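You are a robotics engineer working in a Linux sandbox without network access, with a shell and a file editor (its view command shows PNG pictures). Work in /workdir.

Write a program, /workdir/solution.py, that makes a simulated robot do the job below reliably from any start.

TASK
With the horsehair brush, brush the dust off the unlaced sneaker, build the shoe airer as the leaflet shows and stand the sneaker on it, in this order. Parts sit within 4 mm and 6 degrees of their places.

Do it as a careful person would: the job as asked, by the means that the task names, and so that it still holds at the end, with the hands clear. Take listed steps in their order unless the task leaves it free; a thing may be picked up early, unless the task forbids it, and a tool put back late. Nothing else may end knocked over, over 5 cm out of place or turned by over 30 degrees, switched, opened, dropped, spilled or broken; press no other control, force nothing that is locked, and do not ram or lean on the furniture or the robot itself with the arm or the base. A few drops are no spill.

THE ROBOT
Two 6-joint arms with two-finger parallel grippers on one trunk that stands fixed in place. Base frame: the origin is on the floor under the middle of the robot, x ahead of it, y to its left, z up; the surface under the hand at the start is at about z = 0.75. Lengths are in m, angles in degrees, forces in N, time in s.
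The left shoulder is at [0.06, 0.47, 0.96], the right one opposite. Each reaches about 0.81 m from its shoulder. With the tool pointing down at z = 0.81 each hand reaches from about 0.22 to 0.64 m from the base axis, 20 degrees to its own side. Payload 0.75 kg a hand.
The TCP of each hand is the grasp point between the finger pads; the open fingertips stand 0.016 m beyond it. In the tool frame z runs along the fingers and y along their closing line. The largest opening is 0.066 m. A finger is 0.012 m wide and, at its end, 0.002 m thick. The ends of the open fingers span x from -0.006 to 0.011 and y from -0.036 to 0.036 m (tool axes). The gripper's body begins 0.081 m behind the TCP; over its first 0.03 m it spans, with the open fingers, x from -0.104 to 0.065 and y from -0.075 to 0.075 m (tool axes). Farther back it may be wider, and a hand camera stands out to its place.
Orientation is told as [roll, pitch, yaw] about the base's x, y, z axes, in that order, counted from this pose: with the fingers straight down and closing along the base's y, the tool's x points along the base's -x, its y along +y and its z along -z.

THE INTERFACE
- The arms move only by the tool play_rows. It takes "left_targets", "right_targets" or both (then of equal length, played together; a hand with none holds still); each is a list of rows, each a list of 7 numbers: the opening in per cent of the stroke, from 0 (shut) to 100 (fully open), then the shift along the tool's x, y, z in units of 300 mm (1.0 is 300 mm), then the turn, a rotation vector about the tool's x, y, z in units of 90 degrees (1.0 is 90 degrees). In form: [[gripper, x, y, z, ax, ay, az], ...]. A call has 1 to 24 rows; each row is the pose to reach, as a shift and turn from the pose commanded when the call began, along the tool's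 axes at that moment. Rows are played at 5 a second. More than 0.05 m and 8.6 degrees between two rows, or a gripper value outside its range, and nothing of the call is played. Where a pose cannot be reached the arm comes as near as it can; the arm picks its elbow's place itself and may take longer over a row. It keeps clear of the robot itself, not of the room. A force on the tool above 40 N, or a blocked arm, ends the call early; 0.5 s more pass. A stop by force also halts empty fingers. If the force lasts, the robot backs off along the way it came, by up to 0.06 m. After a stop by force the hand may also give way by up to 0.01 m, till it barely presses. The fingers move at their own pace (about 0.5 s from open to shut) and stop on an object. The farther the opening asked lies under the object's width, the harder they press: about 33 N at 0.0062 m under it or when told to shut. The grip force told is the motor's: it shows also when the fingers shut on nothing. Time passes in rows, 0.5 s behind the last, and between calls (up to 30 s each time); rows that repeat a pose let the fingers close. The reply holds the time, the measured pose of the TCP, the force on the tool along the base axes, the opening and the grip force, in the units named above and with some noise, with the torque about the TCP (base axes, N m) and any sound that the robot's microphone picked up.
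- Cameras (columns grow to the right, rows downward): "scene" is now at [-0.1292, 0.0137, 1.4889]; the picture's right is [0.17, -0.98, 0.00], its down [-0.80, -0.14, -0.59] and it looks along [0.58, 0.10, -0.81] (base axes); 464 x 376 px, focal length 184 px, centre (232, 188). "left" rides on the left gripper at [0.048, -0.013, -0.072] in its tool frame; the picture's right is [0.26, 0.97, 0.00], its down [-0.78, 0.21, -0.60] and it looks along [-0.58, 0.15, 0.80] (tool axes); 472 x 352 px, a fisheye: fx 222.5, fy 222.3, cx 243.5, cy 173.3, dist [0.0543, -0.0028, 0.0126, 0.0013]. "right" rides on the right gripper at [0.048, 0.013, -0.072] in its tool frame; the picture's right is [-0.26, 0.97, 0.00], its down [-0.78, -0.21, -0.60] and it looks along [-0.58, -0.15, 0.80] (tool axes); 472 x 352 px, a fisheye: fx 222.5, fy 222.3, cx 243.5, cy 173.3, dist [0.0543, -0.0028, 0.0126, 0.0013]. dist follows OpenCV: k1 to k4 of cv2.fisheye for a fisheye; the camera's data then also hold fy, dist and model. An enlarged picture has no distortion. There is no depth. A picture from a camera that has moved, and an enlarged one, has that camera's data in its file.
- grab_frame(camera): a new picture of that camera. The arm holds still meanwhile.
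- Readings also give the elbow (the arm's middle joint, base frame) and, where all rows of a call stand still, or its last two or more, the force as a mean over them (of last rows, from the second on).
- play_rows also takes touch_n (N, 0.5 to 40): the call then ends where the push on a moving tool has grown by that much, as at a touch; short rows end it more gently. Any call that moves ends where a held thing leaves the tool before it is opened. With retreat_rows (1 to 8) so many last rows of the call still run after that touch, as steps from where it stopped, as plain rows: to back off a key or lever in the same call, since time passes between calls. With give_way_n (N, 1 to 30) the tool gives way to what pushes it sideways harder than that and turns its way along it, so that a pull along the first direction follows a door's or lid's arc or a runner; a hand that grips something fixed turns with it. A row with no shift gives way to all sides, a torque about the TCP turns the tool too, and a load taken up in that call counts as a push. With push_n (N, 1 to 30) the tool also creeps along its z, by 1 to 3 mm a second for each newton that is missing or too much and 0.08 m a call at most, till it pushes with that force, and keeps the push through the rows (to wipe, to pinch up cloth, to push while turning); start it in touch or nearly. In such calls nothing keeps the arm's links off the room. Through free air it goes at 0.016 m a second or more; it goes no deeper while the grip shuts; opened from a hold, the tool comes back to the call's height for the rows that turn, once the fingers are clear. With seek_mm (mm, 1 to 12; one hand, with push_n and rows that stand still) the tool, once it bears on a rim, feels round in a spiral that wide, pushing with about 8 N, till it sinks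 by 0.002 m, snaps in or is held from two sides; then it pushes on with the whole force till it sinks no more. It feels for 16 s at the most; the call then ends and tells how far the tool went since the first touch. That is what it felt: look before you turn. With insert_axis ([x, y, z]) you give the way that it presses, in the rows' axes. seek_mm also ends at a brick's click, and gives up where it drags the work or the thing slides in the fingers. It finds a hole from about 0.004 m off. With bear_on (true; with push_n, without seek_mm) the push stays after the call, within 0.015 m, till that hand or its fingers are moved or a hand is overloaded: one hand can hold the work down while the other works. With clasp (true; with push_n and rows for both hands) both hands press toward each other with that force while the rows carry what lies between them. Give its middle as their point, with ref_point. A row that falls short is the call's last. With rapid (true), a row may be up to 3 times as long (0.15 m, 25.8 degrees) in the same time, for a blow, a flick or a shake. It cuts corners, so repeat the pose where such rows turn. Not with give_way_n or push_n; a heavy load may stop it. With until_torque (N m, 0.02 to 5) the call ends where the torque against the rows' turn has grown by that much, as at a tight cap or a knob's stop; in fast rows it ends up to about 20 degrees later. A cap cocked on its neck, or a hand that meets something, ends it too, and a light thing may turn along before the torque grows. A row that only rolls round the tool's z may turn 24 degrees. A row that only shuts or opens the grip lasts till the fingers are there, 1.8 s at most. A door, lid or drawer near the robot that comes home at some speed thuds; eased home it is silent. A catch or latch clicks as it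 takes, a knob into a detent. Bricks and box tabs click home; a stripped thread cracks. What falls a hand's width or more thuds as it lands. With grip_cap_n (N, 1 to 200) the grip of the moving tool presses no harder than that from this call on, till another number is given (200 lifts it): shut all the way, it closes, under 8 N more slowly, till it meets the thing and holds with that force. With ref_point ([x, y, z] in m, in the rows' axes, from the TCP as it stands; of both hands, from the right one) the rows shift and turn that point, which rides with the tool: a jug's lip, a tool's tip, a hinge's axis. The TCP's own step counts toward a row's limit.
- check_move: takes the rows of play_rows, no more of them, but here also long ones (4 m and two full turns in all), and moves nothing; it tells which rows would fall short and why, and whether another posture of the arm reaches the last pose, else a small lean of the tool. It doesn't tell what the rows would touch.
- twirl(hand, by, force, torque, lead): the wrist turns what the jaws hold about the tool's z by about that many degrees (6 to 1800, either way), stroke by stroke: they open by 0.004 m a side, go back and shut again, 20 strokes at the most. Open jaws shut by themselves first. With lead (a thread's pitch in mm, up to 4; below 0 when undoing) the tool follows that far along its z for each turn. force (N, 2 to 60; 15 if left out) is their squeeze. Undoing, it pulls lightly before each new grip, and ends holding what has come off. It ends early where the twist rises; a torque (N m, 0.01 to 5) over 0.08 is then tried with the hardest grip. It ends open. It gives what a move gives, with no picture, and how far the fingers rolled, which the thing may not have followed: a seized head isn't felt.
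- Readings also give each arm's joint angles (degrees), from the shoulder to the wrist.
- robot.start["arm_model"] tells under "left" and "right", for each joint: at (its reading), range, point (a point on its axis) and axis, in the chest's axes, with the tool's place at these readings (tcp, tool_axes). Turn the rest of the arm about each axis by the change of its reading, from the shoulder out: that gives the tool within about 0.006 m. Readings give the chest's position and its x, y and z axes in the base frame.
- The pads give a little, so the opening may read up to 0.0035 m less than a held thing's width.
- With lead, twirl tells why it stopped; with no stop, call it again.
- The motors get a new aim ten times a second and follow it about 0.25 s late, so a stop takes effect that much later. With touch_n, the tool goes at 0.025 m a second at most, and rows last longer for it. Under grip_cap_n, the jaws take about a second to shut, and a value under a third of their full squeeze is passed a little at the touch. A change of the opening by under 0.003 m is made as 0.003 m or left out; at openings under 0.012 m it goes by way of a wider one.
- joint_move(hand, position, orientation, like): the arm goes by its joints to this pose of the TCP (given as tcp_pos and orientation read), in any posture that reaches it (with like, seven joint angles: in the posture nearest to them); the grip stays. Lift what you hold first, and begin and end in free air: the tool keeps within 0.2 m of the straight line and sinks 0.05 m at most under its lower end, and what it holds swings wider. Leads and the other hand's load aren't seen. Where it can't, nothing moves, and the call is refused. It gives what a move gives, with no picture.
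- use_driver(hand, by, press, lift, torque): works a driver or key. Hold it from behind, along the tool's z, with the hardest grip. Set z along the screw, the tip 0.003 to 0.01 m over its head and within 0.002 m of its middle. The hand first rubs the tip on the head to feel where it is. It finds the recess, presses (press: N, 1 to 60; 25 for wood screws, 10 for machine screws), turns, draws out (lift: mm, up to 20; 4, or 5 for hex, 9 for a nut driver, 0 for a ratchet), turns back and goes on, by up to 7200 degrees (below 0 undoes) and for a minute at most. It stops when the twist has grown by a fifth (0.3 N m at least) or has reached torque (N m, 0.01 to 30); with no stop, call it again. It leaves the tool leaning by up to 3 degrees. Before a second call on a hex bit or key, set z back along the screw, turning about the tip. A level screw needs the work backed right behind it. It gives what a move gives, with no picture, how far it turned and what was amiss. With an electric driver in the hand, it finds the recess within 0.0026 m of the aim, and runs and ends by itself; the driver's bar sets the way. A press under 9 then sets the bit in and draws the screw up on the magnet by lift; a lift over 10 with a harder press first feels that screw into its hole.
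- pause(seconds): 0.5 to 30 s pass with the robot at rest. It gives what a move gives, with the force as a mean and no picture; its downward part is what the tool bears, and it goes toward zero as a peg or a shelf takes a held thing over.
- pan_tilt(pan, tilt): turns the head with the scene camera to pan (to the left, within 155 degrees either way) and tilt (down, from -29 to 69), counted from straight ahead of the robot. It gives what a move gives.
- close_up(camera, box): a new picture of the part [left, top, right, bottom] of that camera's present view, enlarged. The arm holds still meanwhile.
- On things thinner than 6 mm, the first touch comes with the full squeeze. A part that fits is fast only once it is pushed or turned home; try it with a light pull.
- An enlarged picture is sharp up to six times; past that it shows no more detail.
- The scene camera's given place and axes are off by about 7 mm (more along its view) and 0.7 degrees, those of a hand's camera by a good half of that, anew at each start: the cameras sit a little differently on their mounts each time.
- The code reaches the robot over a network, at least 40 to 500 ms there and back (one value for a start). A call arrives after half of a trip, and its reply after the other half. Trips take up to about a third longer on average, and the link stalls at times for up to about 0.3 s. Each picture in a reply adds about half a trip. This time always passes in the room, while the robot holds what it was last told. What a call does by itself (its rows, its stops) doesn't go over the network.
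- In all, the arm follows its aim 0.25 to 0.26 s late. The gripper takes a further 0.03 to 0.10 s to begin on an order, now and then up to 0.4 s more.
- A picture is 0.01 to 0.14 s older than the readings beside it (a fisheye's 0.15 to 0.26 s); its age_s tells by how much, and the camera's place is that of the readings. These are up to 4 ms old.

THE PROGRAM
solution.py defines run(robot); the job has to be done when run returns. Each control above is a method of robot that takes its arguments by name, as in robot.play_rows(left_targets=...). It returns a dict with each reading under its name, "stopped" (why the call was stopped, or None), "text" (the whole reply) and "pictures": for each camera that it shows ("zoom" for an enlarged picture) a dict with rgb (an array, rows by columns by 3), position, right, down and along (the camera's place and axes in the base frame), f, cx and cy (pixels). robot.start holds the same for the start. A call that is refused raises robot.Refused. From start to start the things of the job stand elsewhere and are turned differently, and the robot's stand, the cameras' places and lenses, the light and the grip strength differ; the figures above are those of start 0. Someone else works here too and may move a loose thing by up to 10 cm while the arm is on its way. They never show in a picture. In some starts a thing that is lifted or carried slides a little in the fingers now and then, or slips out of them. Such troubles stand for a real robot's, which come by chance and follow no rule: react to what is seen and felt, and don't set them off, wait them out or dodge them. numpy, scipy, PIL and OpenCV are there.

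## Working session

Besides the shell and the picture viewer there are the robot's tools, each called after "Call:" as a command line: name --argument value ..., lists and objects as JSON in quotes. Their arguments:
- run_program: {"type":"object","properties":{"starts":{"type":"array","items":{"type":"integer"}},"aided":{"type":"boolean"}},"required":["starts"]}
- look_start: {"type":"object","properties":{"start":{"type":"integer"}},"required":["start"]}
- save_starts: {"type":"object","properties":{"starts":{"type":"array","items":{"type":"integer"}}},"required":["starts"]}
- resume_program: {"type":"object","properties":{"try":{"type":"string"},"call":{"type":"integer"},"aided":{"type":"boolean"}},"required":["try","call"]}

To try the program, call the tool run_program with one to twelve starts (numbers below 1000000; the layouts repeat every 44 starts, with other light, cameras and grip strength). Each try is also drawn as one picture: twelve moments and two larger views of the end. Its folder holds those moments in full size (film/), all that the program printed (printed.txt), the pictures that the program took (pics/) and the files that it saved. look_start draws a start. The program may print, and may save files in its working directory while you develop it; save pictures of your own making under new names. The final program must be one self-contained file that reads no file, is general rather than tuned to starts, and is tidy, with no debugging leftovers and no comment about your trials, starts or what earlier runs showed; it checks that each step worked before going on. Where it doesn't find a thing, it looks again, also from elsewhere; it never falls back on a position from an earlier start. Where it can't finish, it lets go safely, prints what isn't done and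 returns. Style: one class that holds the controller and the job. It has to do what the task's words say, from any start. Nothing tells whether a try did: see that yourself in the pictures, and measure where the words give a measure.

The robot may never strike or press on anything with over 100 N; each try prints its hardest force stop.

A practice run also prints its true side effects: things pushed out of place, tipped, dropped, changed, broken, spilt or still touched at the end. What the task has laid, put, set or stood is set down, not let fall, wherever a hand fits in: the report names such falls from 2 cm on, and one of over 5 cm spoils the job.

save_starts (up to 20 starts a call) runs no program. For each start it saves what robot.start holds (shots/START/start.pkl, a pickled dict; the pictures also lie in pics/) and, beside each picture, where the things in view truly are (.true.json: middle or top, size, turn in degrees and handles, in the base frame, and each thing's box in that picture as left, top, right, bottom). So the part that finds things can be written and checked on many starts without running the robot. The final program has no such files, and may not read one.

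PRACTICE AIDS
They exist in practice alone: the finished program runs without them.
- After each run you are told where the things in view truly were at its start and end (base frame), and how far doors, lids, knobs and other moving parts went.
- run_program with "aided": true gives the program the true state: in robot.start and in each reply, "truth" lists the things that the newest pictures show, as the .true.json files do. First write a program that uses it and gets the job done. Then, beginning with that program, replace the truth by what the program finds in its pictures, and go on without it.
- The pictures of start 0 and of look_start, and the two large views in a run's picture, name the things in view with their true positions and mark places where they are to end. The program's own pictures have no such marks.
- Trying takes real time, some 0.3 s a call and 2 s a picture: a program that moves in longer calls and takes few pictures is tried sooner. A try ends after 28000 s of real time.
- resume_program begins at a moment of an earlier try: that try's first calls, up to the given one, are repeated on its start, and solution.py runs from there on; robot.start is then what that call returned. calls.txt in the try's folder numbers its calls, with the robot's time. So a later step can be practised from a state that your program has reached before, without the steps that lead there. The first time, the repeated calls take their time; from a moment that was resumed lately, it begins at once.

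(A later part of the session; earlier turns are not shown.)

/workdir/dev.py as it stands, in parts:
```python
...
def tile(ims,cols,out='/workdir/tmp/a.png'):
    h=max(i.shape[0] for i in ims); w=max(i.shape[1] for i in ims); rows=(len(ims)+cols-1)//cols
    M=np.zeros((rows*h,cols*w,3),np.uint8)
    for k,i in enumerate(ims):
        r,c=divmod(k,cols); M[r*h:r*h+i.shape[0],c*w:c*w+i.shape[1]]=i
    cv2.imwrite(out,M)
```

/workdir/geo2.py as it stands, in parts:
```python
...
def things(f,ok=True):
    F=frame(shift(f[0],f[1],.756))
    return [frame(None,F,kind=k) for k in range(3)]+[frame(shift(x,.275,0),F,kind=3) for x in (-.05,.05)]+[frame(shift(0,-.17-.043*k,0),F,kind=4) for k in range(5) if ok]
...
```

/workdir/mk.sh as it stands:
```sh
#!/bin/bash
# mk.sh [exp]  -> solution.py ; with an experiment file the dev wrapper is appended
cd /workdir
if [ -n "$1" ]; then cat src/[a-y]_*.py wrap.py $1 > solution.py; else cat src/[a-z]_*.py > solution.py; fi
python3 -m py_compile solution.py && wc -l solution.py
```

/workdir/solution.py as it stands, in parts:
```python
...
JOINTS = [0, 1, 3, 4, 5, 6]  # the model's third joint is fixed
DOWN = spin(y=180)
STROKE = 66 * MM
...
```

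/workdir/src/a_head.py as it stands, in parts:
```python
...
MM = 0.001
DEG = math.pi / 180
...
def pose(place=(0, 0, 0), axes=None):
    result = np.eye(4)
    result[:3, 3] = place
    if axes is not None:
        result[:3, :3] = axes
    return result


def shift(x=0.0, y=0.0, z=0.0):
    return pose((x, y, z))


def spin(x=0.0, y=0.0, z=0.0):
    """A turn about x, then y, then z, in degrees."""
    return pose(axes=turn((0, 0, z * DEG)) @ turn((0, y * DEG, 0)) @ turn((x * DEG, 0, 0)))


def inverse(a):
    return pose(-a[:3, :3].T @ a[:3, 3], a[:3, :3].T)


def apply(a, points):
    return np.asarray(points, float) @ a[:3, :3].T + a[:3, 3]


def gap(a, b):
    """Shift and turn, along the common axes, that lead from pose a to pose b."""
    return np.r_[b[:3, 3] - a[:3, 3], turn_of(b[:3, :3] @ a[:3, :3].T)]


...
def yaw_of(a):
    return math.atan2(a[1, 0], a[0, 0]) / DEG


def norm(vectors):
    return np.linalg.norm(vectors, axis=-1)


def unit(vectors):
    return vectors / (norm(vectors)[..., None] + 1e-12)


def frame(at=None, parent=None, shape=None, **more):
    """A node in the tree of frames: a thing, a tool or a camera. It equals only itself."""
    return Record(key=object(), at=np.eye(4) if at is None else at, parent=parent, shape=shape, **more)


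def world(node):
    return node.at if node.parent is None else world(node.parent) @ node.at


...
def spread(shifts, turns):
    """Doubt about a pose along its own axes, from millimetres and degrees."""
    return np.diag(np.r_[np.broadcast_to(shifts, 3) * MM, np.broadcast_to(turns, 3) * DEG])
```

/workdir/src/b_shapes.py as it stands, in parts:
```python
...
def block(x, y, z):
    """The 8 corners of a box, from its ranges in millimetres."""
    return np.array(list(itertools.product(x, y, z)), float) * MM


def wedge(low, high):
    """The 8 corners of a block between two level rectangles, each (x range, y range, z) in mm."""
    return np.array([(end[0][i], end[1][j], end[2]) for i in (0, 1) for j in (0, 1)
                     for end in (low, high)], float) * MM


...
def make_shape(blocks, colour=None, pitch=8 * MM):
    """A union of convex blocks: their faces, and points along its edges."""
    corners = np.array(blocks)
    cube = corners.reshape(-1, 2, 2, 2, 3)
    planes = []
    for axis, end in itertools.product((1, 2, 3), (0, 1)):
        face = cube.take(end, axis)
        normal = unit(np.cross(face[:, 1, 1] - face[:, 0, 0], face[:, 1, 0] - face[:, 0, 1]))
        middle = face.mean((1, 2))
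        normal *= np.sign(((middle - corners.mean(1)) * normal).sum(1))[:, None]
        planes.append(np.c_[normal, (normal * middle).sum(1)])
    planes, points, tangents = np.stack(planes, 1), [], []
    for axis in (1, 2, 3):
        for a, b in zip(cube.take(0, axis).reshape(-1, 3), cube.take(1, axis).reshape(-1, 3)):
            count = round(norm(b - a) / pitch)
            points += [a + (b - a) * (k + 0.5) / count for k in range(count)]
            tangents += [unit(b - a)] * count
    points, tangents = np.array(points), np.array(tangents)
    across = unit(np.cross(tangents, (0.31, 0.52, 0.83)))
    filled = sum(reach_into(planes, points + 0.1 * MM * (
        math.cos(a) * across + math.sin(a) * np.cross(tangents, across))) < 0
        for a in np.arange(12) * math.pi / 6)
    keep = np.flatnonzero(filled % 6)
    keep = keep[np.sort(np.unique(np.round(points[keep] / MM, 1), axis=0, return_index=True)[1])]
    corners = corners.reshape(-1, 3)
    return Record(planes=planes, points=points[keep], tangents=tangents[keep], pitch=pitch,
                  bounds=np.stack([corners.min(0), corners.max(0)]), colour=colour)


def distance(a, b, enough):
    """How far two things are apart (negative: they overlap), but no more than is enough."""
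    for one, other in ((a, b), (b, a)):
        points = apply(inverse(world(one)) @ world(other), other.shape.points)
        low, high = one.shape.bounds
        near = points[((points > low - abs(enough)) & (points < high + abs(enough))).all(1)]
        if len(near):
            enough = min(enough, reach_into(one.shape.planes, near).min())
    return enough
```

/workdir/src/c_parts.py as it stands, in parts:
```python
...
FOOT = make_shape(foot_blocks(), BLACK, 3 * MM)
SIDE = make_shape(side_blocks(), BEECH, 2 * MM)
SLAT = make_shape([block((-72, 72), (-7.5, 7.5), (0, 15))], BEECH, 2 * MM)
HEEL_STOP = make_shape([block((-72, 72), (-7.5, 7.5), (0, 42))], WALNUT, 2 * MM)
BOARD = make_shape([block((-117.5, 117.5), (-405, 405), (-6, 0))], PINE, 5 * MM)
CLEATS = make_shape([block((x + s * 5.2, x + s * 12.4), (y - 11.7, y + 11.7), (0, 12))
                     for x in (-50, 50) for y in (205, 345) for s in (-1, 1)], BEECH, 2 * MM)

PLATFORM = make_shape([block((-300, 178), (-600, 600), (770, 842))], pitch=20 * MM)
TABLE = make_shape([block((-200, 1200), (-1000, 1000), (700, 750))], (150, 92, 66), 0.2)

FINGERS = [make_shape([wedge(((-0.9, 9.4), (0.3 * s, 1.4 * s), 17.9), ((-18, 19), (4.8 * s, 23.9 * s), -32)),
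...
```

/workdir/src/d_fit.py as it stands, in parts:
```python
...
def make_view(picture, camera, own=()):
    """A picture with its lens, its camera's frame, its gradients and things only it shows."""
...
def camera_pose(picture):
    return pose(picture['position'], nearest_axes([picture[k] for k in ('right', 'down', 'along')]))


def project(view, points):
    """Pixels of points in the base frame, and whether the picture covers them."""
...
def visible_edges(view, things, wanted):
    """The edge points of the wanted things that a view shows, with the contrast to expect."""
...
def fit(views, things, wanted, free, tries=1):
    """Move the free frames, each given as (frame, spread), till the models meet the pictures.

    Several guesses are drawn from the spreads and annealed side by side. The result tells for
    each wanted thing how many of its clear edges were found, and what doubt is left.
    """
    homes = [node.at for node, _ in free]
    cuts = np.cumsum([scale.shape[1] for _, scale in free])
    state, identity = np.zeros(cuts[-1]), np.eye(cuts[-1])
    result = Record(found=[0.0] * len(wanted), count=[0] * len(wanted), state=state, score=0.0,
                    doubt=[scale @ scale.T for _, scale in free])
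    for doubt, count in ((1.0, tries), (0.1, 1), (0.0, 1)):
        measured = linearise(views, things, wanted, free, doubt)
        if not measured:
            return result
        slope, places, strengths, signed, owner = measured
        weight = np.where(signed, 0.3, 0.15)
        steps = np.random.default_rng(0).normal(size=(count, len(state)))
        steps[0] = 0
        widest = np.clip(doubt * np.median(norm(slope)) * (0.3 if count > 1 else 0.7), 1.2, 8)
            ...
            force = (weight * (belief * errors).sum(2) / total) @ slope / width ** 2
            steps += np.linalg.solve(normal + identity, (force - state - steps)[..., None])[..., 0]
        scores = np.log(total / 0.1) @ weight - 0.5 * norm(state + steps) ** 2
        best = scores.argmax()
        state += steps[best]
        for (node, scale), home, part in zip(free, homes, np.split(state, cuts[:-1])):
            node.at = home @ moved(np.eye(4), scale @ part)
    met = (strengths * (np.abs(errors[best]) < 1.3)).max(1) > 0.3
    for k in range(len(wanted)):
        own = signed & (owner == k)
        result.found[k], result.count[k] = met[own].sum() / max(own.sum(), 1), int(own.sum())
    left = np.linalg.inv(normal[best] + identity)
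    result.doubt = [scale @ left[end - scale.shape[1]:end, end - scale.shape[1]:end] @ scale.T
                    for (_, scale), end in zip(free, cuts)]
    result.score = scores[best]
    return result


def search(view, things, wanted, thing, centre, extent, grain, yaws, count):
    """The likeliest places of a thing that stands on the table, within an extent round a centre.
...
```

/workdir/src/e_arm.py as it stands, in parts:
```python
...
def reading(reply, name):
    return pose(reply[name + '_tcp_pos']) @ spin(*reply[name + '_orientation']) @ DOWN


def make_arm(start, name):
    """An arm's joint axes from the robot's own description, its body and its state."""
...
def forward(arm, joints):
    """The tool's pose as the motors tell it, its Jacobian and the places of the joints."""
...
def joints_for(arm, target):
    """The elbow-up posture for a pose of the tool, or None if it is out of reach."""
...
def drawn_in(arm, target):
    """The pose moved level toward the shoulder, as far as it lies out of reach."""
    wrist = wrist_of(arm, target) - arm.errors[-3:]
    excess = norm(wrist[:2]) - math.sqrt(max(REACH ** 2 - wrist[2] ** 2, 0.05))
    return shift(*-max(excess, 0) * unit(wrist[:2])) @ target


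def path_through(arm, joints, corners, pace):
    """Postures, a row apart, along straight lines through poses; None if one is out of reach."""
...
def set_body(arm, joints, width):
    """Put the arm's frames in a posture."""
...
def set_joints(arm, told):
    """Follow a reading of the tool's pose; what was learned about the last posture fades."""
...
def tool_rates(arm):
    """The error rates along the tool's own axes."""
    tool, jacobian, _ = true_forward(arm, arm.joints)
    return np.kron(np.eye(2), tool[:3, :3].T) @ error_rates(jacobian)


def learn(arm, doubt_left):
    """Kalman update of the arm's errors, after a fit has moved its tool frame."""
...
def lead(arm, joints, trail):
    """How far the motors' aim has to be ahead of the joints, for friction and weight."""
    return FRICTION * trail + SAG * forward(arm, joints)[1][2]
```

```bash
cd /workdir; python3 - <<'E'
s=open('src/a_head.py').read()
s=s.replace('''def world(node):''','''def make_thing(name, *shapes):
    """A loose thing: a frame with its first shape, on which its other shapes hang."""
    thing = frame(None, None, shapes[0], name=name)
    thing.parts = [thing] + [frame(None, thing, shape) for shape in shapes[1:]]
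    return thing


def world(node):''')
open('src/a_head.py','w').write(s)

s=open('src/b_shapes.py').read()
s=s.replace('''    for one, other in ((a, b), (b, a)):
        points = apply(inverse(world(one)) @ world(other), other.shape.points)
        low, high = one.shape.bounds
        near = points[((points > low - abs(enough)) & (points < high + abs(enough))).all(1)]
''','''    between = inverse(world(a)) @ world(b)
    for one, other, at in ((a, b, between), (b, a, inverse(between))):
        low, high = one.shape.bounds + np.array([[-1], [1]]) * max(enough, 0)
        corners = apply(at, other.shape.corners)
        if (corners.max(0) < low).any() or (corners.min(0) > high).any():
            break
        points = apply(at, other.shape.points)
        near = points[((points > low) & (points < high)).all(1)]
''')
s=s.replace('''bounds=np.stack([corners.min(0), corners.max(0)]), colour=colour)''','''corners=corners, bounds=np.stack([corners.min(0), corners.max(0)]), colour=colour)''')
open('src/b_shapes.py','w').write(s)

s=open('src/d_fit.py').read()
s=s.replace('''    result = Record(found=[0.0] * len(wanted), count=[0] * len(wanted), state=state, score=0.0,
                    doubt=[scale @ scale.T for _, scale in free])
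''','''    result = Record(met=np.zeros(len(wanted)), count=np.zeros(len(wanted)))
''')
s=s.replace('''    for k in range(len(wanted)):
        own = signed & (owner == k)
        result.found[k], result.count[k] = met[own].sum() / max(own.sum(), 1), int(own.sum())
''','''    result.met, result.count = (np.bincount(owner, a, len(wanted)) for a in (met & signed, signed))
''')
s=s.replace('''    result.score = scores[best]
''','')
s=s.replace('''each wanted thing how many of its clear edges were found, and what doubt is left.''','''each wanted thing how many clear edge points it should show and how many of them were met, and
    what doubt is left.''')
open('src/d_fit.py','w').write(s)

s=open('src/c_parts.py').read()
s=s.replace('''

PLATFORM =''','''BRUSH = [make_shape([block((-54, 54), (-19, 19), (19, 42))], (200, 130, 55), 3 * MM),
         make_shape([block((-50, 50), (-17, 17), (0, 19))], (35, 28, 25), 3 * MM)]
# Room that the hands keep out of, seen from the board: the leaflet and the other shoe care things.
KEEP_OUT = make_shape([wedge(((-100, 100), (-840, -413), -6), ((80, 100), (-840, -413), 262)),
                       block((155, 400), (-358, -202), (-6, 145)),
                       block((132, 160), (-330, -226), (-6, 105)),
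                       block((135, 600), (-900, -530), (-6, 250)),
                       block((480, 700), (-530, 500), (-6, 250))], pitch=15 * MM)
PLATFORM =''')
open('src/c_parts.py','w').write(s)
E
cat > src/g_control.py <<'E'
# ---------------------------------------------------------------- the controller and the job

TABLE_TOP, BOARD_TOP = 0.75, 0.756
PARKED = {'left': shift(0.28, 0.66, 1.08) @ spin(z=40) @ DOWN,
          'right': shift(0.33, -0.55, 1.13) @ spin(z=-40) @ DOWN}
ON_TABLE = spread([3, 3, 0], [0, 0, 2])
HEAD_DOUBT = spread([4, 4, 10], 0.45)


class ShoeCare:
    """The controller and the job. A step that goes wrong raises RuntimeError."""

    def __init__(self, robot):
        self.robot = robot
        self.arms = [make_arm(robot.start, name) for name in ('left', 'right')]
        self.head = frame()
        self.board = make_thing('board', BOARD, CLEATS)
        self.foot = make_thing('foot', FOOT)
        self.sides = [make_thing('side', SIDE) for _ in range(2)]
        self.heel_stop = make_thing('heel stop', HEEL_STOP)
        self.slats = [make_thing('slat', SLAT) for _ in range(5)]
        self.brush = make_thing('brush', *BRUSH)
        self.table = frame(shape=TABLE)
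        self.room = [self.table, frame(shape=PLATFORM)]
        self.known = []
        self.read(robot.start)

    # ------------------------------------------------------------ moving

    def read(self, reply):
        for arm in self.arms:
            arm.width = reply[arm.name + '_gripper_width']
            arm.force = np.array(reply[arm.name + '_force'])
            arm.joints, before = np.array(reply[arm.name + '_joint angles'])[JOINTS] * DEG, arm.joints
            if norm(arm.joints - before) < 1:
                arm.joints = before
            set_joints(arm, reading(reply, arm.name))

    def drive(self, arm, path, rest=0, **options):
        """Play postures as rows, each with its lead. Tells whether the arm went all the way."""
        start, old_trail = arm.joints, arm.trail
        bias = arm.aim - start - lead(arm, start, old_trail)
        place, trail, aims = start, old_trail, []
        for joints in path:
            moves = np.abs(joints - place) > 0.04 * DEG
            place, trail = np.where(moves, joints, place), np.where(moves, np.sign(joints - place), trail)
            if not aims and np.abs(trail - old_trail).max() > 1:
                aims.append(start + bias + lead(arm, start, trail))
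            aims.append(place + bias + lead(arm, place, trail))
        if not self.play(arm, aims + aims[-1:] * rest, **options):
            arm.trail = np.sign(arm.joints - start)
            return False
        arm.trail = trail
        return True

    def play(self, arm, aims, **options):
        """Send the motors' aims as rows, and keep track of what is commanded."""
        for first in range(0, len(aims), 24):
            part, start = aims[first:first + 24], arm.joints
            back = inverse(forward(arm, arm.aim)[0])
            steps = [gap(np.eye(4), back @ forward(arm, aim)[0]) for aim in part]
            rows = [[100 * arm.opening / STROKE, *step[:3] / 0.3, *step[3:] / (90 * DEG)]
                    for step in steps]
            reply = self.robot.play_rows(**{arm.name + '_targets': np.array(rows).tolist()}, **options)
            self.read(reply)
            if reply['stopped']:
                arm.aim = arm.joints + lead(arm, arm.joints, np.sign(arm.joints - start))
                return False
            arm.aim = part[-1]
        return True

    def go(self, arm, *corners, pace=25 * MM, **options):
        """Take the tool along straight lines through poses."""
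        path = path_through(arm, arm.joints, corners, pace)
        if path is None:
            raise RuntimeError('a pose is out of reach')
        return self.drive(arm, path, **options)

    def grip(self, arm, opening, rows=3):
        arm.opening = opening
        self.play(arm, [arm.aim] * rows)

    def clearance(self, arm, joints, width, spared=(), enough=25 * MM):
        """The least gap between an arm, with what it holds, and all else. The fingers and their
        load may come near the spared things."""
        set_body(arm, joints, width)
        load = arm.held.parts if arm.held else []
        moving = arm.body + [arm.pod] + load
        for other in self.in_sight():
            if other not in moving:
                for part in moving:
                    if not (other in spared and part in arm.fingers + load):
                        enough = distance(part, other, enough)
        set_body(arm, arm.joints, arm.width)
        return enough

    def route(self, arm, target):
        """Postures that lead up, across and down to a pose, as low as is safe; or None."""
        start, width = arm.tool.at, max(arm.width, arm.opening)
        lowest, highest = sorted((start[2, 3], target[2, 3]))
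        for level in np.arange(min(highest, lowest + 0.06), 1.2, 0.02):
            path = [arm.joints]
            corners = [drawn_in(arm, shift(z=max(level - end[2, 3], 0)) @ end) for end in (start, target)]
            for corner, margin in zip(corners + [target], (-np.inf, 20 * MM, 2 * MM)):
                leg = path_through(arm, path[-1], [corner], 35 * MM)
                if leg is None or any(self.clearance(arm, joints, width) < margin
                                      for joints in leg + path[-1:]):
                    break
                path += leg
            else:
                return path[1:]
        return None

    def travel(self, arm, target):
        path = self.route(arm, target)
        if path is None:
            raise RuntimeError('no free way for the %s hand' % arm.name)
        if not self.drive(arm, path):
            raise RuntimeError('the %s hand was stopped on its way' % arm.name)

    def park(self, arm):
        """Take a hand out of the other one's way and out of the scene camera's view."""
        if norm(gap(arm.tool.at, PARKED[arm.name])[:3]) > 0.04:
            self.travel(arm, PARKED[arm.name])

E
cat > src/h_see.py <<'E'
    # ------------------------------------------------------------ looking

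    def hand_view(self, arm):
        picture = self.robot.grab_frame(camera=arm.name)['pictures'][arm.name]
        set_joints(arm, camera_pose(picture) @ inverse(arm.mount))
        return make_view(picture, arm.camera)

    def head_view(self, points):
        """The scene camera's enlarged picture of some points."""
        pixels = project(self.overview, points)[0]
        size = np.array(self.overview.rgb.shape[1::-1])
        half = size * np.clip((np.ptp(pixels, axis=0) / size).max(), 1 / 6, 0.99) / 2
        middle = np.clip((pixels.min(0) + pixels.max(0)) / 2, half, size - half)
        reply = self.robot.close_up(camera='scene', box=np.r_[middle - half, middle + half].tolist())
        return make_view(reply['pictures']['zoom'], self.head)

    def view_of(self, thing, margin=10 * MM):
        corners = apply(world(thing), thing.shape.corners)
        return self.head_view(np.vstack([corners + step for step in block((-1, 1), (-1, 1), [0]) / MM * margin]))

    def in_sight(self):
        return (self.room + [part for thing in self.known for part in thing.parts]
                + [part for arm in self.arms for part in arm.body])

    def measure(self, views, thing, loose, arm=None, tries=24, least=0.55):
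        """Fit the loose frames, and an arm's tool, to the views. Tells which share of the thing's
        edges was met; where that is too little, nothing changes and it tells 0."""
        free = list(loose)
        if arm:
            rates = tool_rates(arm)
            free.append((arm.tool, np.linalg.cholesky(rates @ arm.doubt @ rates.T)))
        homes = [node.at for node, _ in free]
        wanted = [part for other in self.known for part in other.parts]
        result = fit(views, self.in_sight(), wanted, free, tries)
        own = [part in thing.parts for part in wanted]
        share = result.met[own].sum() / max(result.count[own].sum(), 20)
        if share < least:
            for (node, _), home in zip(free, homes):
                node.at = home
            return 0
        if arm:
            learn(arm, result.doubt[-1])
        return share

    def calibrate_camera(self, arm):
        """Find how the hand's camera sits on its mount, from the fingers at two openings."""
        views = []
        for opening in (STROKE / 3, STROKE):
            self.grip(arm, opening, 5)
            views.append(self.hand_view(arm))
            for part in arm.body[:4]:
                views[-1].own.append(frame(inverse(arm.tool.at) @ world(part), arm.tool, part.shape))
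        fingers = views[0].own[:2] + views[1].own[:2]
        result = fit(views, [self.table], fingers, [(arm.camera, spread([2.5, 2.5, 5], 0.3))], 64)
        if result.met.sum() < 0.4 * result.count.sum():
            arm.camera.at = arm.mount
        return result

    def survey(self):
        """Find the board with the foot and the sides, and with them the scene camera's place."""
        self.read(self.robot.pan_tilt(pan=0, tilt=55))
        picture = self.robot.grab_frame(camera='scene')['pictures']['scene']
        self.head.at = camera_pose(picture)
        self.overview = make_view(picture, self.head)
        self.known = [self.board, self.foot] + self.sides
        self.board.at = shift(z=BOARD_TOP)
        for thing, x, y in zip(self.known[1:], (0, -0.05, 0.05), (0, 0.275, 0.275)):
            thing.parent, thing.at = self.board, shift(x, y)
        places = search(self.overview, self.in_sight(), [self.foot], self.board,
                        (0.42, 0.05, BOARD_TOP), (0.2, 0.35), 5 * MM, range(-12, 13, 4), 3)
        for _, self.board.at in places:
            views = [self.head_view(apply(self.board.at, block((-130, 130), (y - 160, y + 160), (0, 50))))
                     for y in (280, 0, -280)]
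            loose = [(self.board, spread([8, 8, 0], [0, 0, 1])), (self.head, HEAD_DOUBT)]
            loose += [(thing, spread([1, 1.5, 0], [0, 0, 0.3])) for thing in self.known[1:]]
            if self.measure(views, self.foot, loose, tries=64):
                self.room.append(frame(None, self.board, KEEP_OUT))
                return
        raise RuntimeError('the board with the foot was not found')
E
cat > wrap.py <<'E'


# ======== dev wrapper
import pickle, traceback, time as _time
np.set_printoptions(precision=2,suppress=True,linewidth=200)
def mmdeg(g): return np.r_[g[:3]/MM,g[3:]/DEG].round(1)
def P(a): return '(%.0f %.0f %.1f y%.1f)'%(*(a[:3,3]/MM),yaw_of(a))
class Spy:
    def __init__(s,robot): s._r=robot; s.start=robot.start; s.Refused=robot.Refused; s.log=[('start',{},robot.start)]; s.n=0
    def __getattr__(s,name):
        def f(**kw):
            r=getattr(s._r,name)(**kw); s.log.append((name,kw,r)); s.n+=1
            if r.get('stopped'): log('STOP',r['stopped'][:150])
            return r
        return f
LOG=[]; SPY=[None]
def log(*a): LOG.append('#%d '%SPY[0].n+' '.join(str(x) for x in a))
def truth(r):
    T={}
    for x in r.get('truth') or []: T.setdefault(x['name'],[]).append(x)
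    return T
def draw(view,things,wanted=None,s=2,gamma=.7):
    im=(255*(view.rgb[:,:,::-1]/255.)**gamma).astype(np.uint8); im=cv2.resize(im,None,fx=s,fy=s,interpolation=cv2.INTER_CUBIC)
    e=visible_edges(view,things,wanted or things)
    if len(e.points):
      for p,c in zip(project(view,e.points)[0],e.contrast):
        x,y=np.round((p+.5)*s-.5).astype(int); im[y:y+2,x:x+2]=(0,0,255) if norm(c)>.2 else (255,255,0)
    return im
_fit=fit; LAST=[None]
def fit(views,things,wanted,free,tries=1):
    r=_fit(views,things,wanted,free,tries); LAST[0]=(r,wanted); return r
class Dev(ShoeCare):
    def measure(self,views,thing,loose,arm=None,**kw):
        t0=_time.process_time(); before=[n.at.copy() for n,_ in loose]; tb=arm.tool.at.copy() if arm else None
        share=super().measure(views,thing,loose,arm,**kw); n=self.robot.n; r,wanted=LAST[0]; own=[p in thing.parts for p in wanted]
        log('measure',thing.name,'OK' if share else 'BAD','%d/%d all %d/%d'%(r.met[own].sum(),r.count[own].sum(),r.met.sum(),r.count.sum()),P(world(thing)),'tool' if arm else '',mmdeg(gap(tb,arm.tool.at)) if arm else '',*['%s%s'%(getattr(x,'name',''),mmdeg(gap(b,x.at))) for b,(x,_) in zip(before,loose)][:2],'%.1fs'%(_time.process_time()-t0))
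        ims=[draw(v,self.in_sight(),wanted) for v in views]; h=max(i.shape[0] for i in ims)
        cv2.imwrite('m%04d_%d.jpg'%(n,getattr(self,'_k',0)),np.hstack([np.pad(i,((0,h-i.shape[0]),(0,0),(0,0))) for i in ims]),[1,85]); self._k=getattr(self,'_k',0)+1
        return share
def run(robot):
    spy=SPY[0]=Spy(robot); s=Dev(spy)
    try: experiment(s,truth(robot.start))
    except Exception: print(traceback.format_exc()); log(traceback.format_exc())
    finally:
        pickle.dump(spy.log,open('log.pkl','wb')); open('dev.txt','w').write('\n'.join(LOG)+'\n')
E
cat > e4.py <<'E'
def experiment(s,T):
    L,R=s.arms
    for a in s.arms:
        r=s.calibrate_camera(a); log(a.name,r.met,r.count,mmdeg(gap(a.mount,a.camera.at)))
    s.go(R,shift(z=1.13-R.tool.at[2,3])@R.tool.at); s.park(R); s.park(L); s.survey()
    f=T['airer foot'][0]['centre']; off=world(s.foot)[:3,3]-f; off[2]=0; log('off',off/MM)
    k=T['unlaced sneaker'][0]; S=shift(*(np.r_[k['centre'][:2],.75]+off))@spin(z=k['yaw']); log('sneaker',P(S))
    box=frame(S,None,make_shape([block((-134,134),(-54,54),(0,128))])); s.room.append(box)
    shots=[]
    def keep(v,tag): shots.append(dict(rgb=v.rgb.astype(np.uint8),f=v.f,dist=v.dist,focal=v.focal,centre=v.centre,at=inverse(S)@world(v.camera),tag=tag))
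    keep(s.view_of(box),'scene')
    s.travel(L,world(s.foot)@shift(0,.1,.15)@DOWN); s.measure([s.hand_view(L)],s.foot,[],L,tries=64)
    s.grip(L,STROKE)
    for az,el,dist,tx in [(0,88,.30,0),(0,88,.22,-.06),(0,25,.22,.08),(0,50,.22,.08),(45,25,.25,.04),(90,20,.27,0),(90,50,.27,0),(135,30,.25,-.04),(180,25,.22,-.08),(180,55,.22,-.06),(225,30,.25,-.04),(270,20,.27,0),(270,50,.27,0),(315,25,.25,.04)]:
        aim=apply(S,(tx,0,.06)); best=None
        for de,dd in itertools.product((0,10,20),(0,.04,-.03)):
            d=-S[:3,:3]@[math.cos(az*DEG)*math.cos((el+de)*DEG),math.sin(az*DEG)*math.cos((el+de)*DEG),math.sin((el+de)*DEG)]
            for roll in range(0,360,20):
                x=unit(np.cross(d,(0,0,1.))); C=pose(aim-d*(dist+dd),np.array([x,np.cross(d,x),d]).T)@spin(z=roll)@spin(x=-16)
                t=C@inverse(L.camera.at); q=joints_for(L,t)
                if q is None or t[2,2]>-.3: continue
                sc=-t[2,2]
                if (best is None or sc>best[0]) and s.clearance(L,q,STROKE)>.022: best=(sc,t)
            if best: break
        if not best: log('skip',az,el); continue
        try: s.travel(L,best[1])
        except RuntimeError as e: log(e,az,el); continue
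        v=s.hand_view(L); s.measure([v],s.foot,[],L,least=.5); keep(v,(az,el+de,'full'))
        px=project(v,apply(S,box.shape.corners))[0]; c=(px.min(0)+px.max(0))/2; half=np.array([472,352])*.22; c=np.clip(c,half,np.array([472,352])-half)
        z=s.robot.close_up(camera='left',box=np.r_[c-half,c+half].tolist())['pictures']['zoom']; keep(make_view(z,L.camera),(az,el+de,'zoom'))
    pickle.dump(shots,open('shots.pkl','wb'))
E
./mk.sh e4.py
```

```text
898 solution.py
```

Call:
run_program --starts '[11,12]' --aided true

```text
start 11: the program ran to its end; ended at 111 s after 57 calls; force stops 0; side effects: none; picture: runs/012_start11/film.png
truly, at the start (base frame, m): horsehair brush middle [0.485, 0.055, 0.771], turned -88.0 degrees; unlaced sneaker middle [0.511, 0.273, 0.814], turned -89.0 degrees; notched airer side middle [0.265, 0.46, 0.794], turned -90.0 degrees; notched airer side middle [0.365, 0.46, 0.794], turned -90.0 degrees; heel stop middle [0.315, -0.2, 0.777], turned -90.0 degrees; airer slat middle [0.315, -0.157, 0.763], turned -90.0 degrees; airer slat middle [0.315, -0.114, 0.763], turned -90.0 degrees; airer slat middle [0.315, -0.071, 0.763], turned -90.0 degrees; airer slat middle [0.315, -0.028, 0.763], turned -90.0 degrees; airer slat middle [0.315, 0.015, 0.763], turned -90.0 degrees; airer foot middle [0.315, 0.185, 0.765], turned -90.0 degrees; airer parts board middle [0.315, 0.185, 0.759], turned -90.0 degrees; shoe stacker middle [0.591, -0.095, 0.824], turned -92.0 degrees; laced sneaker middle [0.582, -0.093, 0.805], turned 6.0 degrees; small spray bottle trigger middle [0.475, -0.415, 0.93], turned to -0.0 degrees (shut 0.0, open 20.0); leaflet middle [0.31, -0.44, 0.883], turned -90.0 degrees
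truly, at the end (base frame, m): horsehair brush middle [0.485, 0.055, 0.771], turned -88.0 degrees; unlaced sneaker middle [0.511, 0.273, 0.814], turned -89.0 degrees; notched airer side middle [0.265, 0.46, 0.794], turned -90.0 degrees; notched airer side middle [0.365, 0.46, 0.794], turned -90.0 degrees; heel stop middle [0.315, -0.2, 0.777], turned -90.0 degrees; airer slat middle [0.315, -0.157, 0.763], turned -90.0 degrees; airer slat middle [0.315, -0.114, 0.763], turned -90.0 degrees; airer slat middle [0.315, -0.071, 0.763], turned -90.0 degrees; airer slat middle [0.315, -0.028, 0.763], turned -90.0 degrees; airer slat middle [0.315, 0.015, 0.763], turned -90.0 degrees; airer foot middle [0.315, 0.185, 0.765], turned -90.0 degrees; airer parts board middle [0.315, 0.185, 0.759], turned -90.0 degrees; small spray bottle trigger middle [0.475, -0.415, 0.93], turned to -0.0 degrees (shut 0.0, open 20.0); shoe stacker middle [0.591, -0.095, 0.824], turned -92.0 degrees; laced sneaker middle [0.582, -0.093, 0.805], turned 6.0 degrees; microfibre cloth middle [0.67, 0.053, 0.762], its own corners [[0.602, -0.001, 0.757], [0.682, 0.115, 0.768], [0.786, 0.076, 0.752], [0.646, 0.141, 0.768]], 44% lying open
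truly, parts that move: small spray bottle trigger turns from 0 (shut) to 20 (open) degrees: -0 at the start, -0 to -0 on the way, -0 at the end; shoe dryer switch turns from -8 (shut) to 8 (open) degrees: -8 at the start, -8 to -8 on the way, -8 at the end

start 12: the program ran to its end; ended at 8 s after 8 calls; force stops 0; side effects: none; picture: runs/012_start12/film.png
truly, at the start (base frame, m): horsehair brush middle [0.505, 0.12, 0.771], turned -106.0 degrees; unlaced sneaker middle [0.533, 0.345, 0.814], turned 97.0 degrees; notched airer side middle [0.265, 0.46, 0.794], turned -90.0 degrees; notched airer side middle [0.365, 0.46, 0.794], turned -90.0 degrees; heel stop middle [0.315, -0.2, 0.777], turned -90.0 degrees; airer slat middle [0.315, -0.157, 0.763], turned -90.0 degrees; airer slat middle [0.315, -0.114, 0.763], turned -90.0 degrees; airer slat middle [0.315, -0.071, 0.763], turned -90.0 degrees; airer slat middle [0.315, -0.028, 0.763], turned -90.0 degrees; airer slat middle [0.315, 0.015, 0.763], turned -90.0 degrees; airer foot middle [0.315, 0.185, 0.765], turned -90.0 degrees; airer parts board middle [0.315, 0.185, 0.759], turned -90.0 degrees; shoe stacker middle [0.591, -0.095, 0.824], turned -92.0 degrees; laced sneaker middle [0.582, -0.093, 0.805], turned 6.0 degrees; small spray bottle trigger middle [0.475, -0.415, 0.93], turned to -0.0 degrees (shut 0.0, open 20.0)
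truly, at the end (base frame, m): horsehair brush middle [0.505, 0.12, 0.771], turned -106.0 degrees; unlaced sneaker middle [0.533, 0.345, 0.814], turned 97.0 degrees; notched airer side middle [0.265, 0.46, 0.794], turned -90.0 degrees; notched airer side middle [0.365, 0.46, 0.794], turned -90.0 degrees; heel stop middle [0.315, -0.2, 0.777], turned -90.0 degrees; airer slat middle [0.315, -0.157, 0.763], turned -90.0 degrees; airer slat middle [0.315, -0.114, 0.763], turned -90.0 degrees; airer slat middle [0.315, -0.071, 0.763], turned -90.0 degrees; airer slat middle [0.315, -0.028, 0.763], turned -90.0 degrees; airer slat middle [0.315, 0.015, 0.763], turned -90.0 degrees; airer foot middle [0.315, 0.185, 0.765], turned -90.0 degrees; airer parts board middle [0.315, 0.185, 0.759], turned -90.0 degrees; shoe stacker middle [0.591, -0.095, 0.824], turned -92.0 degrees; laced sneaker middle [0.582, -0.093, 0.805], turned 6.0 degrees; small spray bottle trigger middle [0.475, -0.415, 0.93], turned to -0.0 degrees (shut 0.0, open 20.0)
truly, parts that move: small spray bottle trigger turns from 0 (shut) to 20 (open) degrees: -0 at the start, -0 to -0 on the way, -0 at the end
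Traceback (most recent call last):
  File "solution.py", line 864, in run
    try: experiment(s,truth(robot.start))
         ~~~~~~~~~~^^^^^^^^^^^^^^^^^^^^^^
  File "solution.py", line 872, in experiment
    s.go(R,shift(z=1.13-R.tool.at[2,3])@R.tool.at); s.park(R); s.park(L); s.survey()
    ~~~~^^^^^^^^^^^^^^^^^^^^^^^^^^^^^^^^^^^^^^^^^^
  File "solution.py", line 694, in go
    raise RuntimeError('a pose is out of reach')
RuntimeError: a pose is out of reach
```

```bash
cd /workdir; cat runs/012_start11/dev.txt runs/012_start12/dev.txt | head -40; cat > tmp/v2.py <<'E'
from dev import *
S=pickle.load(open(sys.argv[1],'rb')); ims=[]
for k,s in enumerate(S):
    if s['dist'] is None:
        im=np.ascontiguousarray(s['rgb'][:,:,::-1]); cv2.putText(im,f"{k} {s['tag']}",(5,20),0,.6,(0,255,0),2); ims.append(im)
tile(ims,4)
E
./py tmp/v2.py runs/012_start11/shots.pkl
```

```text
#4 left [53. 16. 46. 50.] [59. 17. 48. 58.] [-8.5 -0.3  5.   0.2 -0.2 -0.1]
#8 right [19. 57. 57. 52.] [20. 60. 61. 54.] [-7.6 -1.8  7.4 -0.1  0.2  0.1]
#16 measure foot OK 1061/1095 all 1723/1833 (316 196 756.0 y0.6)   board[ 5.6 -3.5  0.   0.   0.   0.6] [-7.6  0.8 10.4 -0.8 -0.5  0. ] 0.4s
#16 off [ 0.59 11.44  0.  ]
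#16 sneaker (512 284 750.0 y-89.0)
#19 measure foot OK 188/226 all 414/503 (316 196 756.0 y0.6) tool [ 1.6 12.9  2.1  1.3 -1.6  0.7] 0.2s
#22 measure foot OK 256/300 all 351/444 (316 196 756.0 y0.6) tool [-0.4 -1.  -2.2  0.1  0.5 -0. ] 0.1s
#25 measure foot OK 216/240 all 353/415 (316 196 756.0 y0.6) tool [ 1.6  0.8 -1.1 -0.2  0.3  0.1] 0.1s
#26 skip 0 25
#28 measure foot OK 249/301 all 382/488 (316 196 756.0 y0.6) tool [1.1 1.7 2.1 0.  0.1 0.1] 0.1s
#29 skip 45 25
#29 skip 90 20
#31 measure foot OK 89/97 all 236/327 (316 196 756.0 y0.6) tool [ 0.5 -0.2 -1.6 -0.2  0.5  0.3] 0.1s
#34 measure foot BAD 0/0 all 149/213 (316 196 756.0 y0.6) tool [ 0.  0.  0.  0.  0. -0.] 0.1s
#39 measure foot OK 18/24 all 68/113 (316 196 756.0 y0.6) tool [-1.6 -1.8  0.6 -0.3  0.5  0.1] 0.1s
#42 measure foot OK 122/128 all 233/269 (316 196 756.0 y0.6) tool [ 0.2 -1.4 -0.5 -0.3  0.1  0. ] 0.1s
#45 measure foot OK 87/96 all 138/152 (316 196 756.0 y0.6) tool [-1.   1.1 -0.8  0.1  0.2  0.1] 0.1s
#50 measure foot OK 61/61 all 163/185 (316 196 756.0 y0.6) tool [-0.8 -0.1 -0.2  0.3  0.  -0.3] 0.1s
#53 measure foot OK 24/29 all 140/149 (316 196 756.0 y0.6) tool [ 1.4 -0.4  0.9 -0.2 -0.4  0. ] 0.0s
#56 measure foot OK 82/100 all 170/212 (316 196 756.0 y0.6) tool [ 0.2  0.2  1.5  0.  -0.1 -0.1] 0.1s
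#4 left [52. 20. 50. 50.] [52. 21. 51. 53.] [ 6.9  0.9 -4.3  0.3  0.1  0.1]
#8 right [17. 49. 50. 51.] [18. 53. 55. 54.] [-2.1 -0.4 -1.2 -0.2  0.3 -0.1]
#8 Traceback (most recent call last):
  File "solution.py", line 864, in run
    try: experiment(s,truth(robot.start))
         ~~~~~~~~~~^^^^^^^^^^^^^^^^^^^^^^
  File "solution.py", line 872, in experiment
    s.go(R,shift(z=1.13-R.tool.at[2,3])@R.tool.at); s.park(R); s.park(L); s.survey()
    ~~~~^^^^^^^^^^^^^^^^^^^^^^^^^^^^^^^^^^^^^^^^^^
  File "solution.py", line 694, in go
    raise RuntimeError('a pose is out of reach')
RuntimeError: a pose is out of reach
```

View /workdir/tmp/a.png

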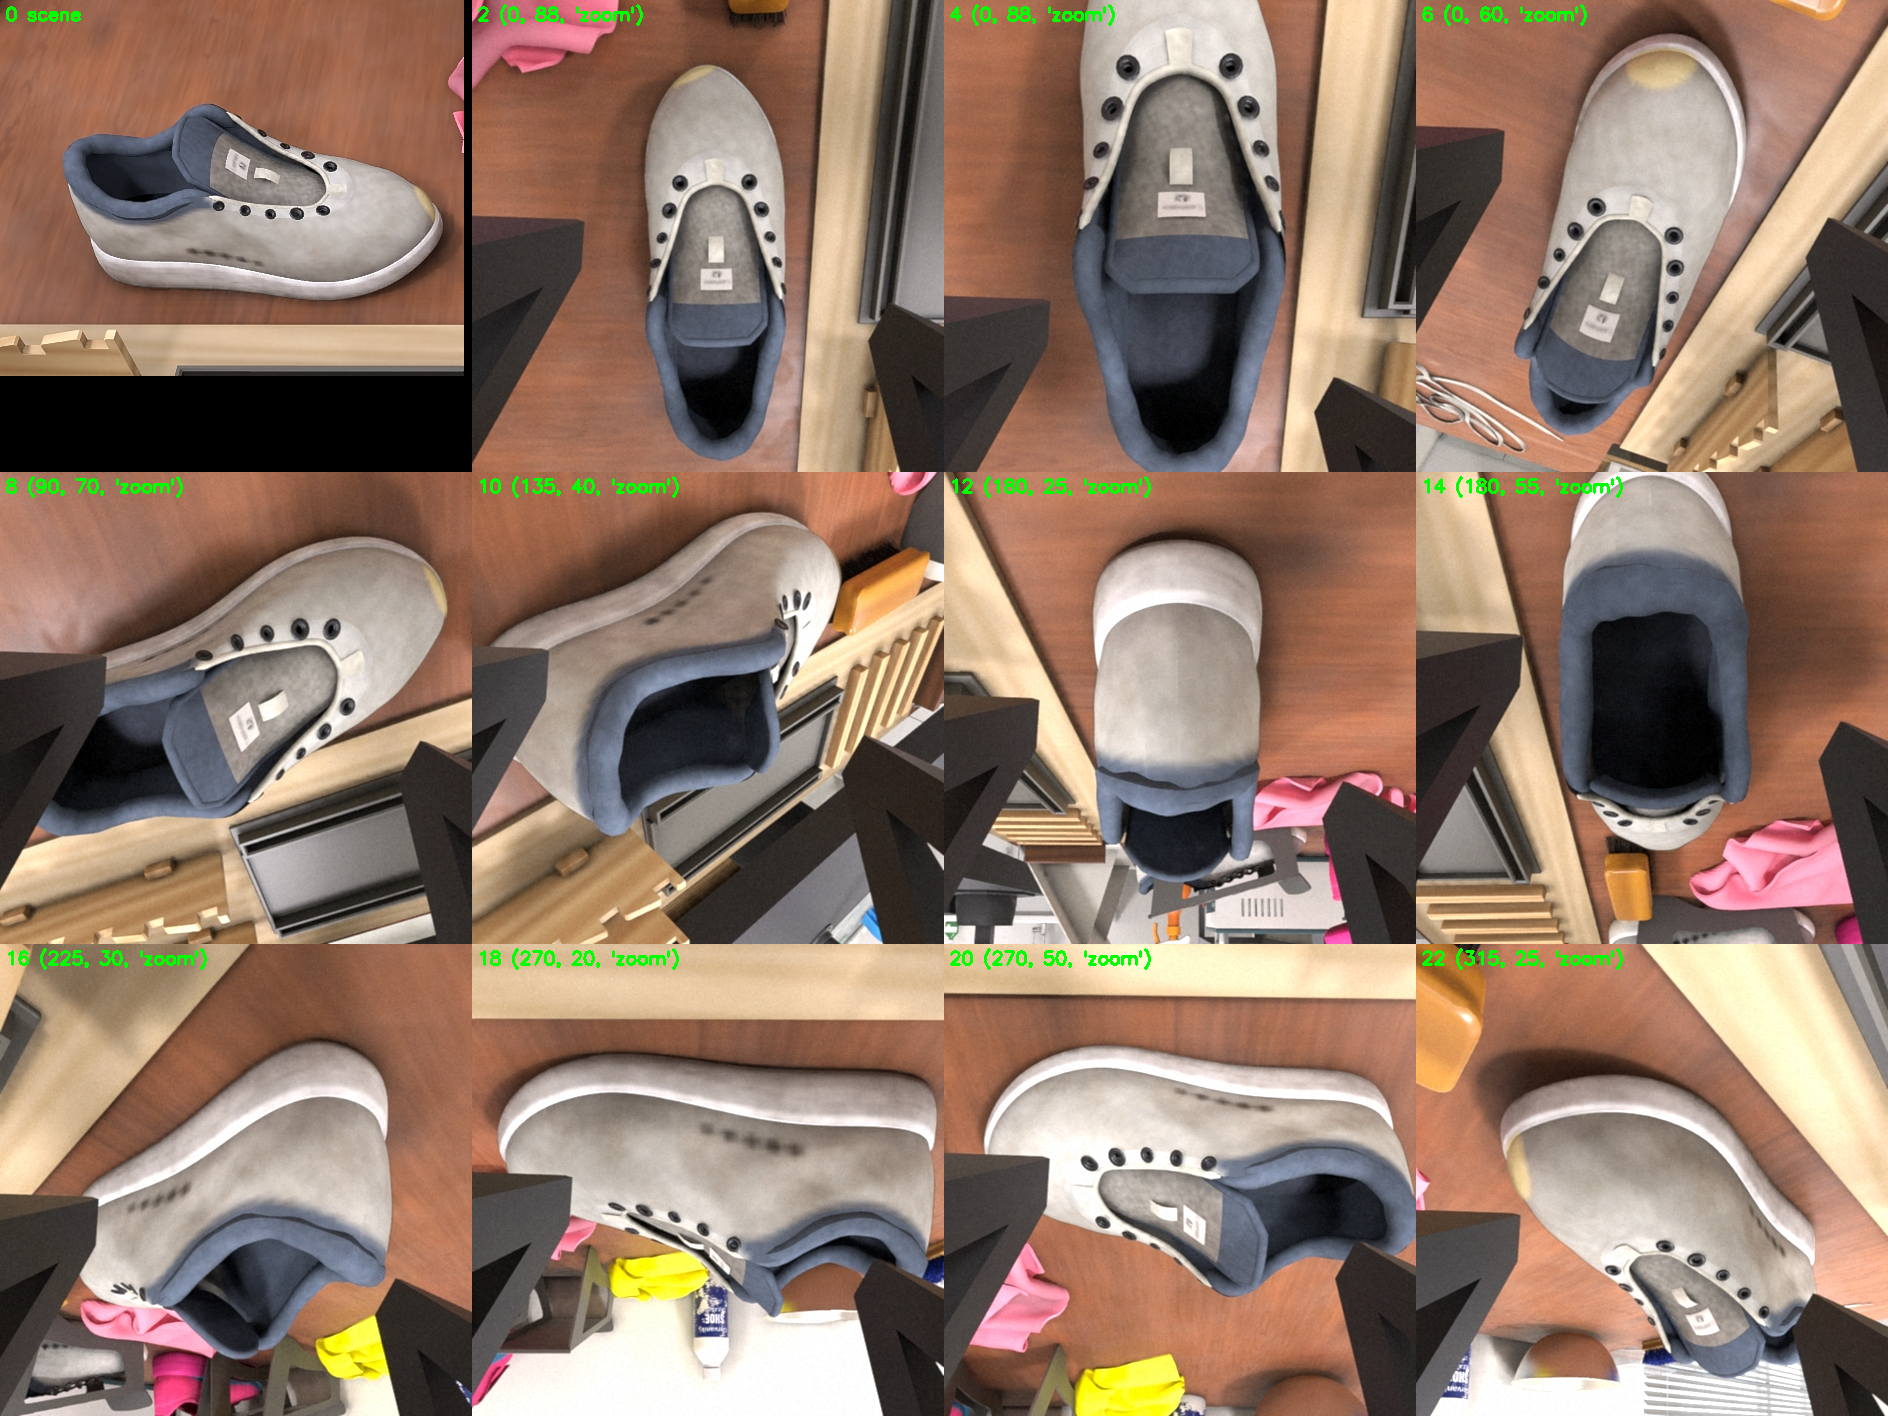

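```bash
cd /workdir; ls runs; ls runs/001*/pics runs/002*/pics 2>/dev/null | head -40; ls tmp pics | head -60
```

```text
002_start1
003_start1
004_start11
004_start17
005_start2
006_start0
006_start12
006_start17
006_start4
006_start8
007_start11
008_start0
009_start0
010_start0
011_start3
012_start11
012_start12
runs/002_start1/pics:
000_left.json
000_left.png
000_right.json
000_right.png
000_scene.json
000_scene.png
pics:

tmp:
a.png
b.png
err11.pkl
lay.py
v1.py
v2.py
```

```bash
cd /workdir; cat > e5.py <<'E'
def experiment(s,T):
    L,R=s.arms
    for a in s.arms: s.calibrate_camera(a)
    s.go(R,drawn_in(R,shift(z=1.13-R.tool.at[2,3])@R.tool.at)); s.park(R); s.park(L); s.survey()
    B=s.board.at; ims=[]
    def look(arm,aim,d,dist,half):
        d=unit(np.array(d,float)); best=None
        for roll in range(0,360,20):
            x=unit(np.cross(d,(0,0,1.))); C=pose(aim-d*dist,np.array([x,np.cross(d,x),d]).T)@spin(z=roll)@spin(x=-12)
            t=C@inverse(arm.camera.at); q=joints_for(arm,t)
            if q is None or t[2,2]>-.1: continue
            if (best is None or -t[2,2]>best[0]) and s.clearance(arm,q,STROKE)>.022: best=(-t[2,2],t)
        if not best: log('none'); return
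        s.travel(arm,best[1]); v=s.hand_view(arm); ims.append(v.rgb); c=project(v,aim)[0]
        for h,o in half:
            h=np.array([472,352])*h; z=s.robot.close_up(camera=arm.name,box=np.r_[c+o-h,c+o+h].tolist())['pictures']['zoom']; ims.append(z['rgb'])
    try: look(R,apply(B,(-.05,-.55,.07)),(.7,0,-.75),.22,[(.15,0)]); look(R,apply(B,(-.05,-.70,.07)),(.7,0,-.75),.22,[(.15,0)])
    except RuntimeError as e: log(e)
    pickle.dump(ims,open('ims.pkl','wb'))
E
./mk.sh e5.py
```

```text
886 solution.py
```

Call:
run_program --starts '[17]' --aided true

```text
start 17: the program ran to its end; ended at 32 s after 23 calls; force stops 0; side effects: none; picture: runs/013_start17/film.png
truly, at the start (base frame, m): horsehair brush middle [0.587, -0.017, 0.771], turned -86.0 degrees; unlaced sneaker middle [0.651, 0.27, 0.814], turned 89.0 degrees; notched airer side middle [0.365, 0.36, 0.794], turned -90.0 degrees; notched airer side middle [0.465, 0.36, 0.794], turned -90.0 degrees; heel stop middle [0.415, -0.3, 0.777], turned -90.0 degrees; airer slat middle [0.415, -0.257, 0.763], turned -90.0 degrees; airer slat middle [0.415, -0.214, 0.763], turned -90.0 degrees; airer slat middle [0.415, -0.171, 0.763], turned -90.0 degrees; airer slat middle [0.415, -0.128, 0.763], turned -90.0 degrees; airer slat middle [0.415, -0.085, 0.763], turned -90.0 degrees; airer foot middle [0.415, 0.085, 0.765], turned -90.0 degrees; airer parts board middle [0.415, 0.085, 0.759], turned -90.0 degrees; shoe stacker middle [0.691, -0.195, 0.824], turned -92.0 degrees; laced sneaker middle [0.682, -0.193, 0.805], turned 6.0 degrees; leaflet middle [0.41, -0.54, 0.883], turned -90.0 degrees
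truly, at the end (base frame, m): horsehair brush middle [0.587, -0.017, 0.771], turned -86.0 degrees; unlaced sneaker middle [0.651, 0.27, 0.814], turned 89.0 degrees; notched airer side middle [0.365, 0.36, 0.794], turned -90.0 degrees; notched airer side middle [0.465, 0.36, 0.794], turned -90.0 degrees; heel stop middle [0.415, -0.3, 0.777], turned -90.0 degrees; airer slat middle [0.415, -0.257, 0.763], turned -90.0 degrees; airer slat middle [0.415, -0.214, 0.763], turned -90.0 degrees; airer slat middle [0.415, -0.171, 0.763], turned -90.0 degrees; airer slat middle [0.415, -0.128, 0.763], turned -90.0 degrees; airer slat middle [0.415, -0.085, 0.763], turned -90.0 degrees; leaflet middle [0.41, -0.54, 0.883], turned -90.0 degrees; small spray bottle middle [0.605, -0.51, 0.862], turned 10.0 degrees; tin lid middle [0.63, -0.385, 0.767], turned -80.0 degrees
```

```bash
cd /workdir; cat runs/013_start17/dev.txt; ./py -c "
from dev import *
I=pickle.load(open('runs/013_start17/ims.pkl','rb'))
tile([cv2.resize(np.ascontiguousarray(np.uint8(i)[::-1,::-1,::-1]),None,fx=2,fy=2,interpolation=cv2.INTER_CUBIC) for i in I[1::2]],2)"
```

```text
#17 measure foot OK 1041/1123 all 2026/2334 (415 84 756.0 y-0.3)   board[-5.  -1.   0.   0.   0.  -0.3] [ 1.1  0.2  1.1 -0.1  0.3  0.1] 0.7s
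```

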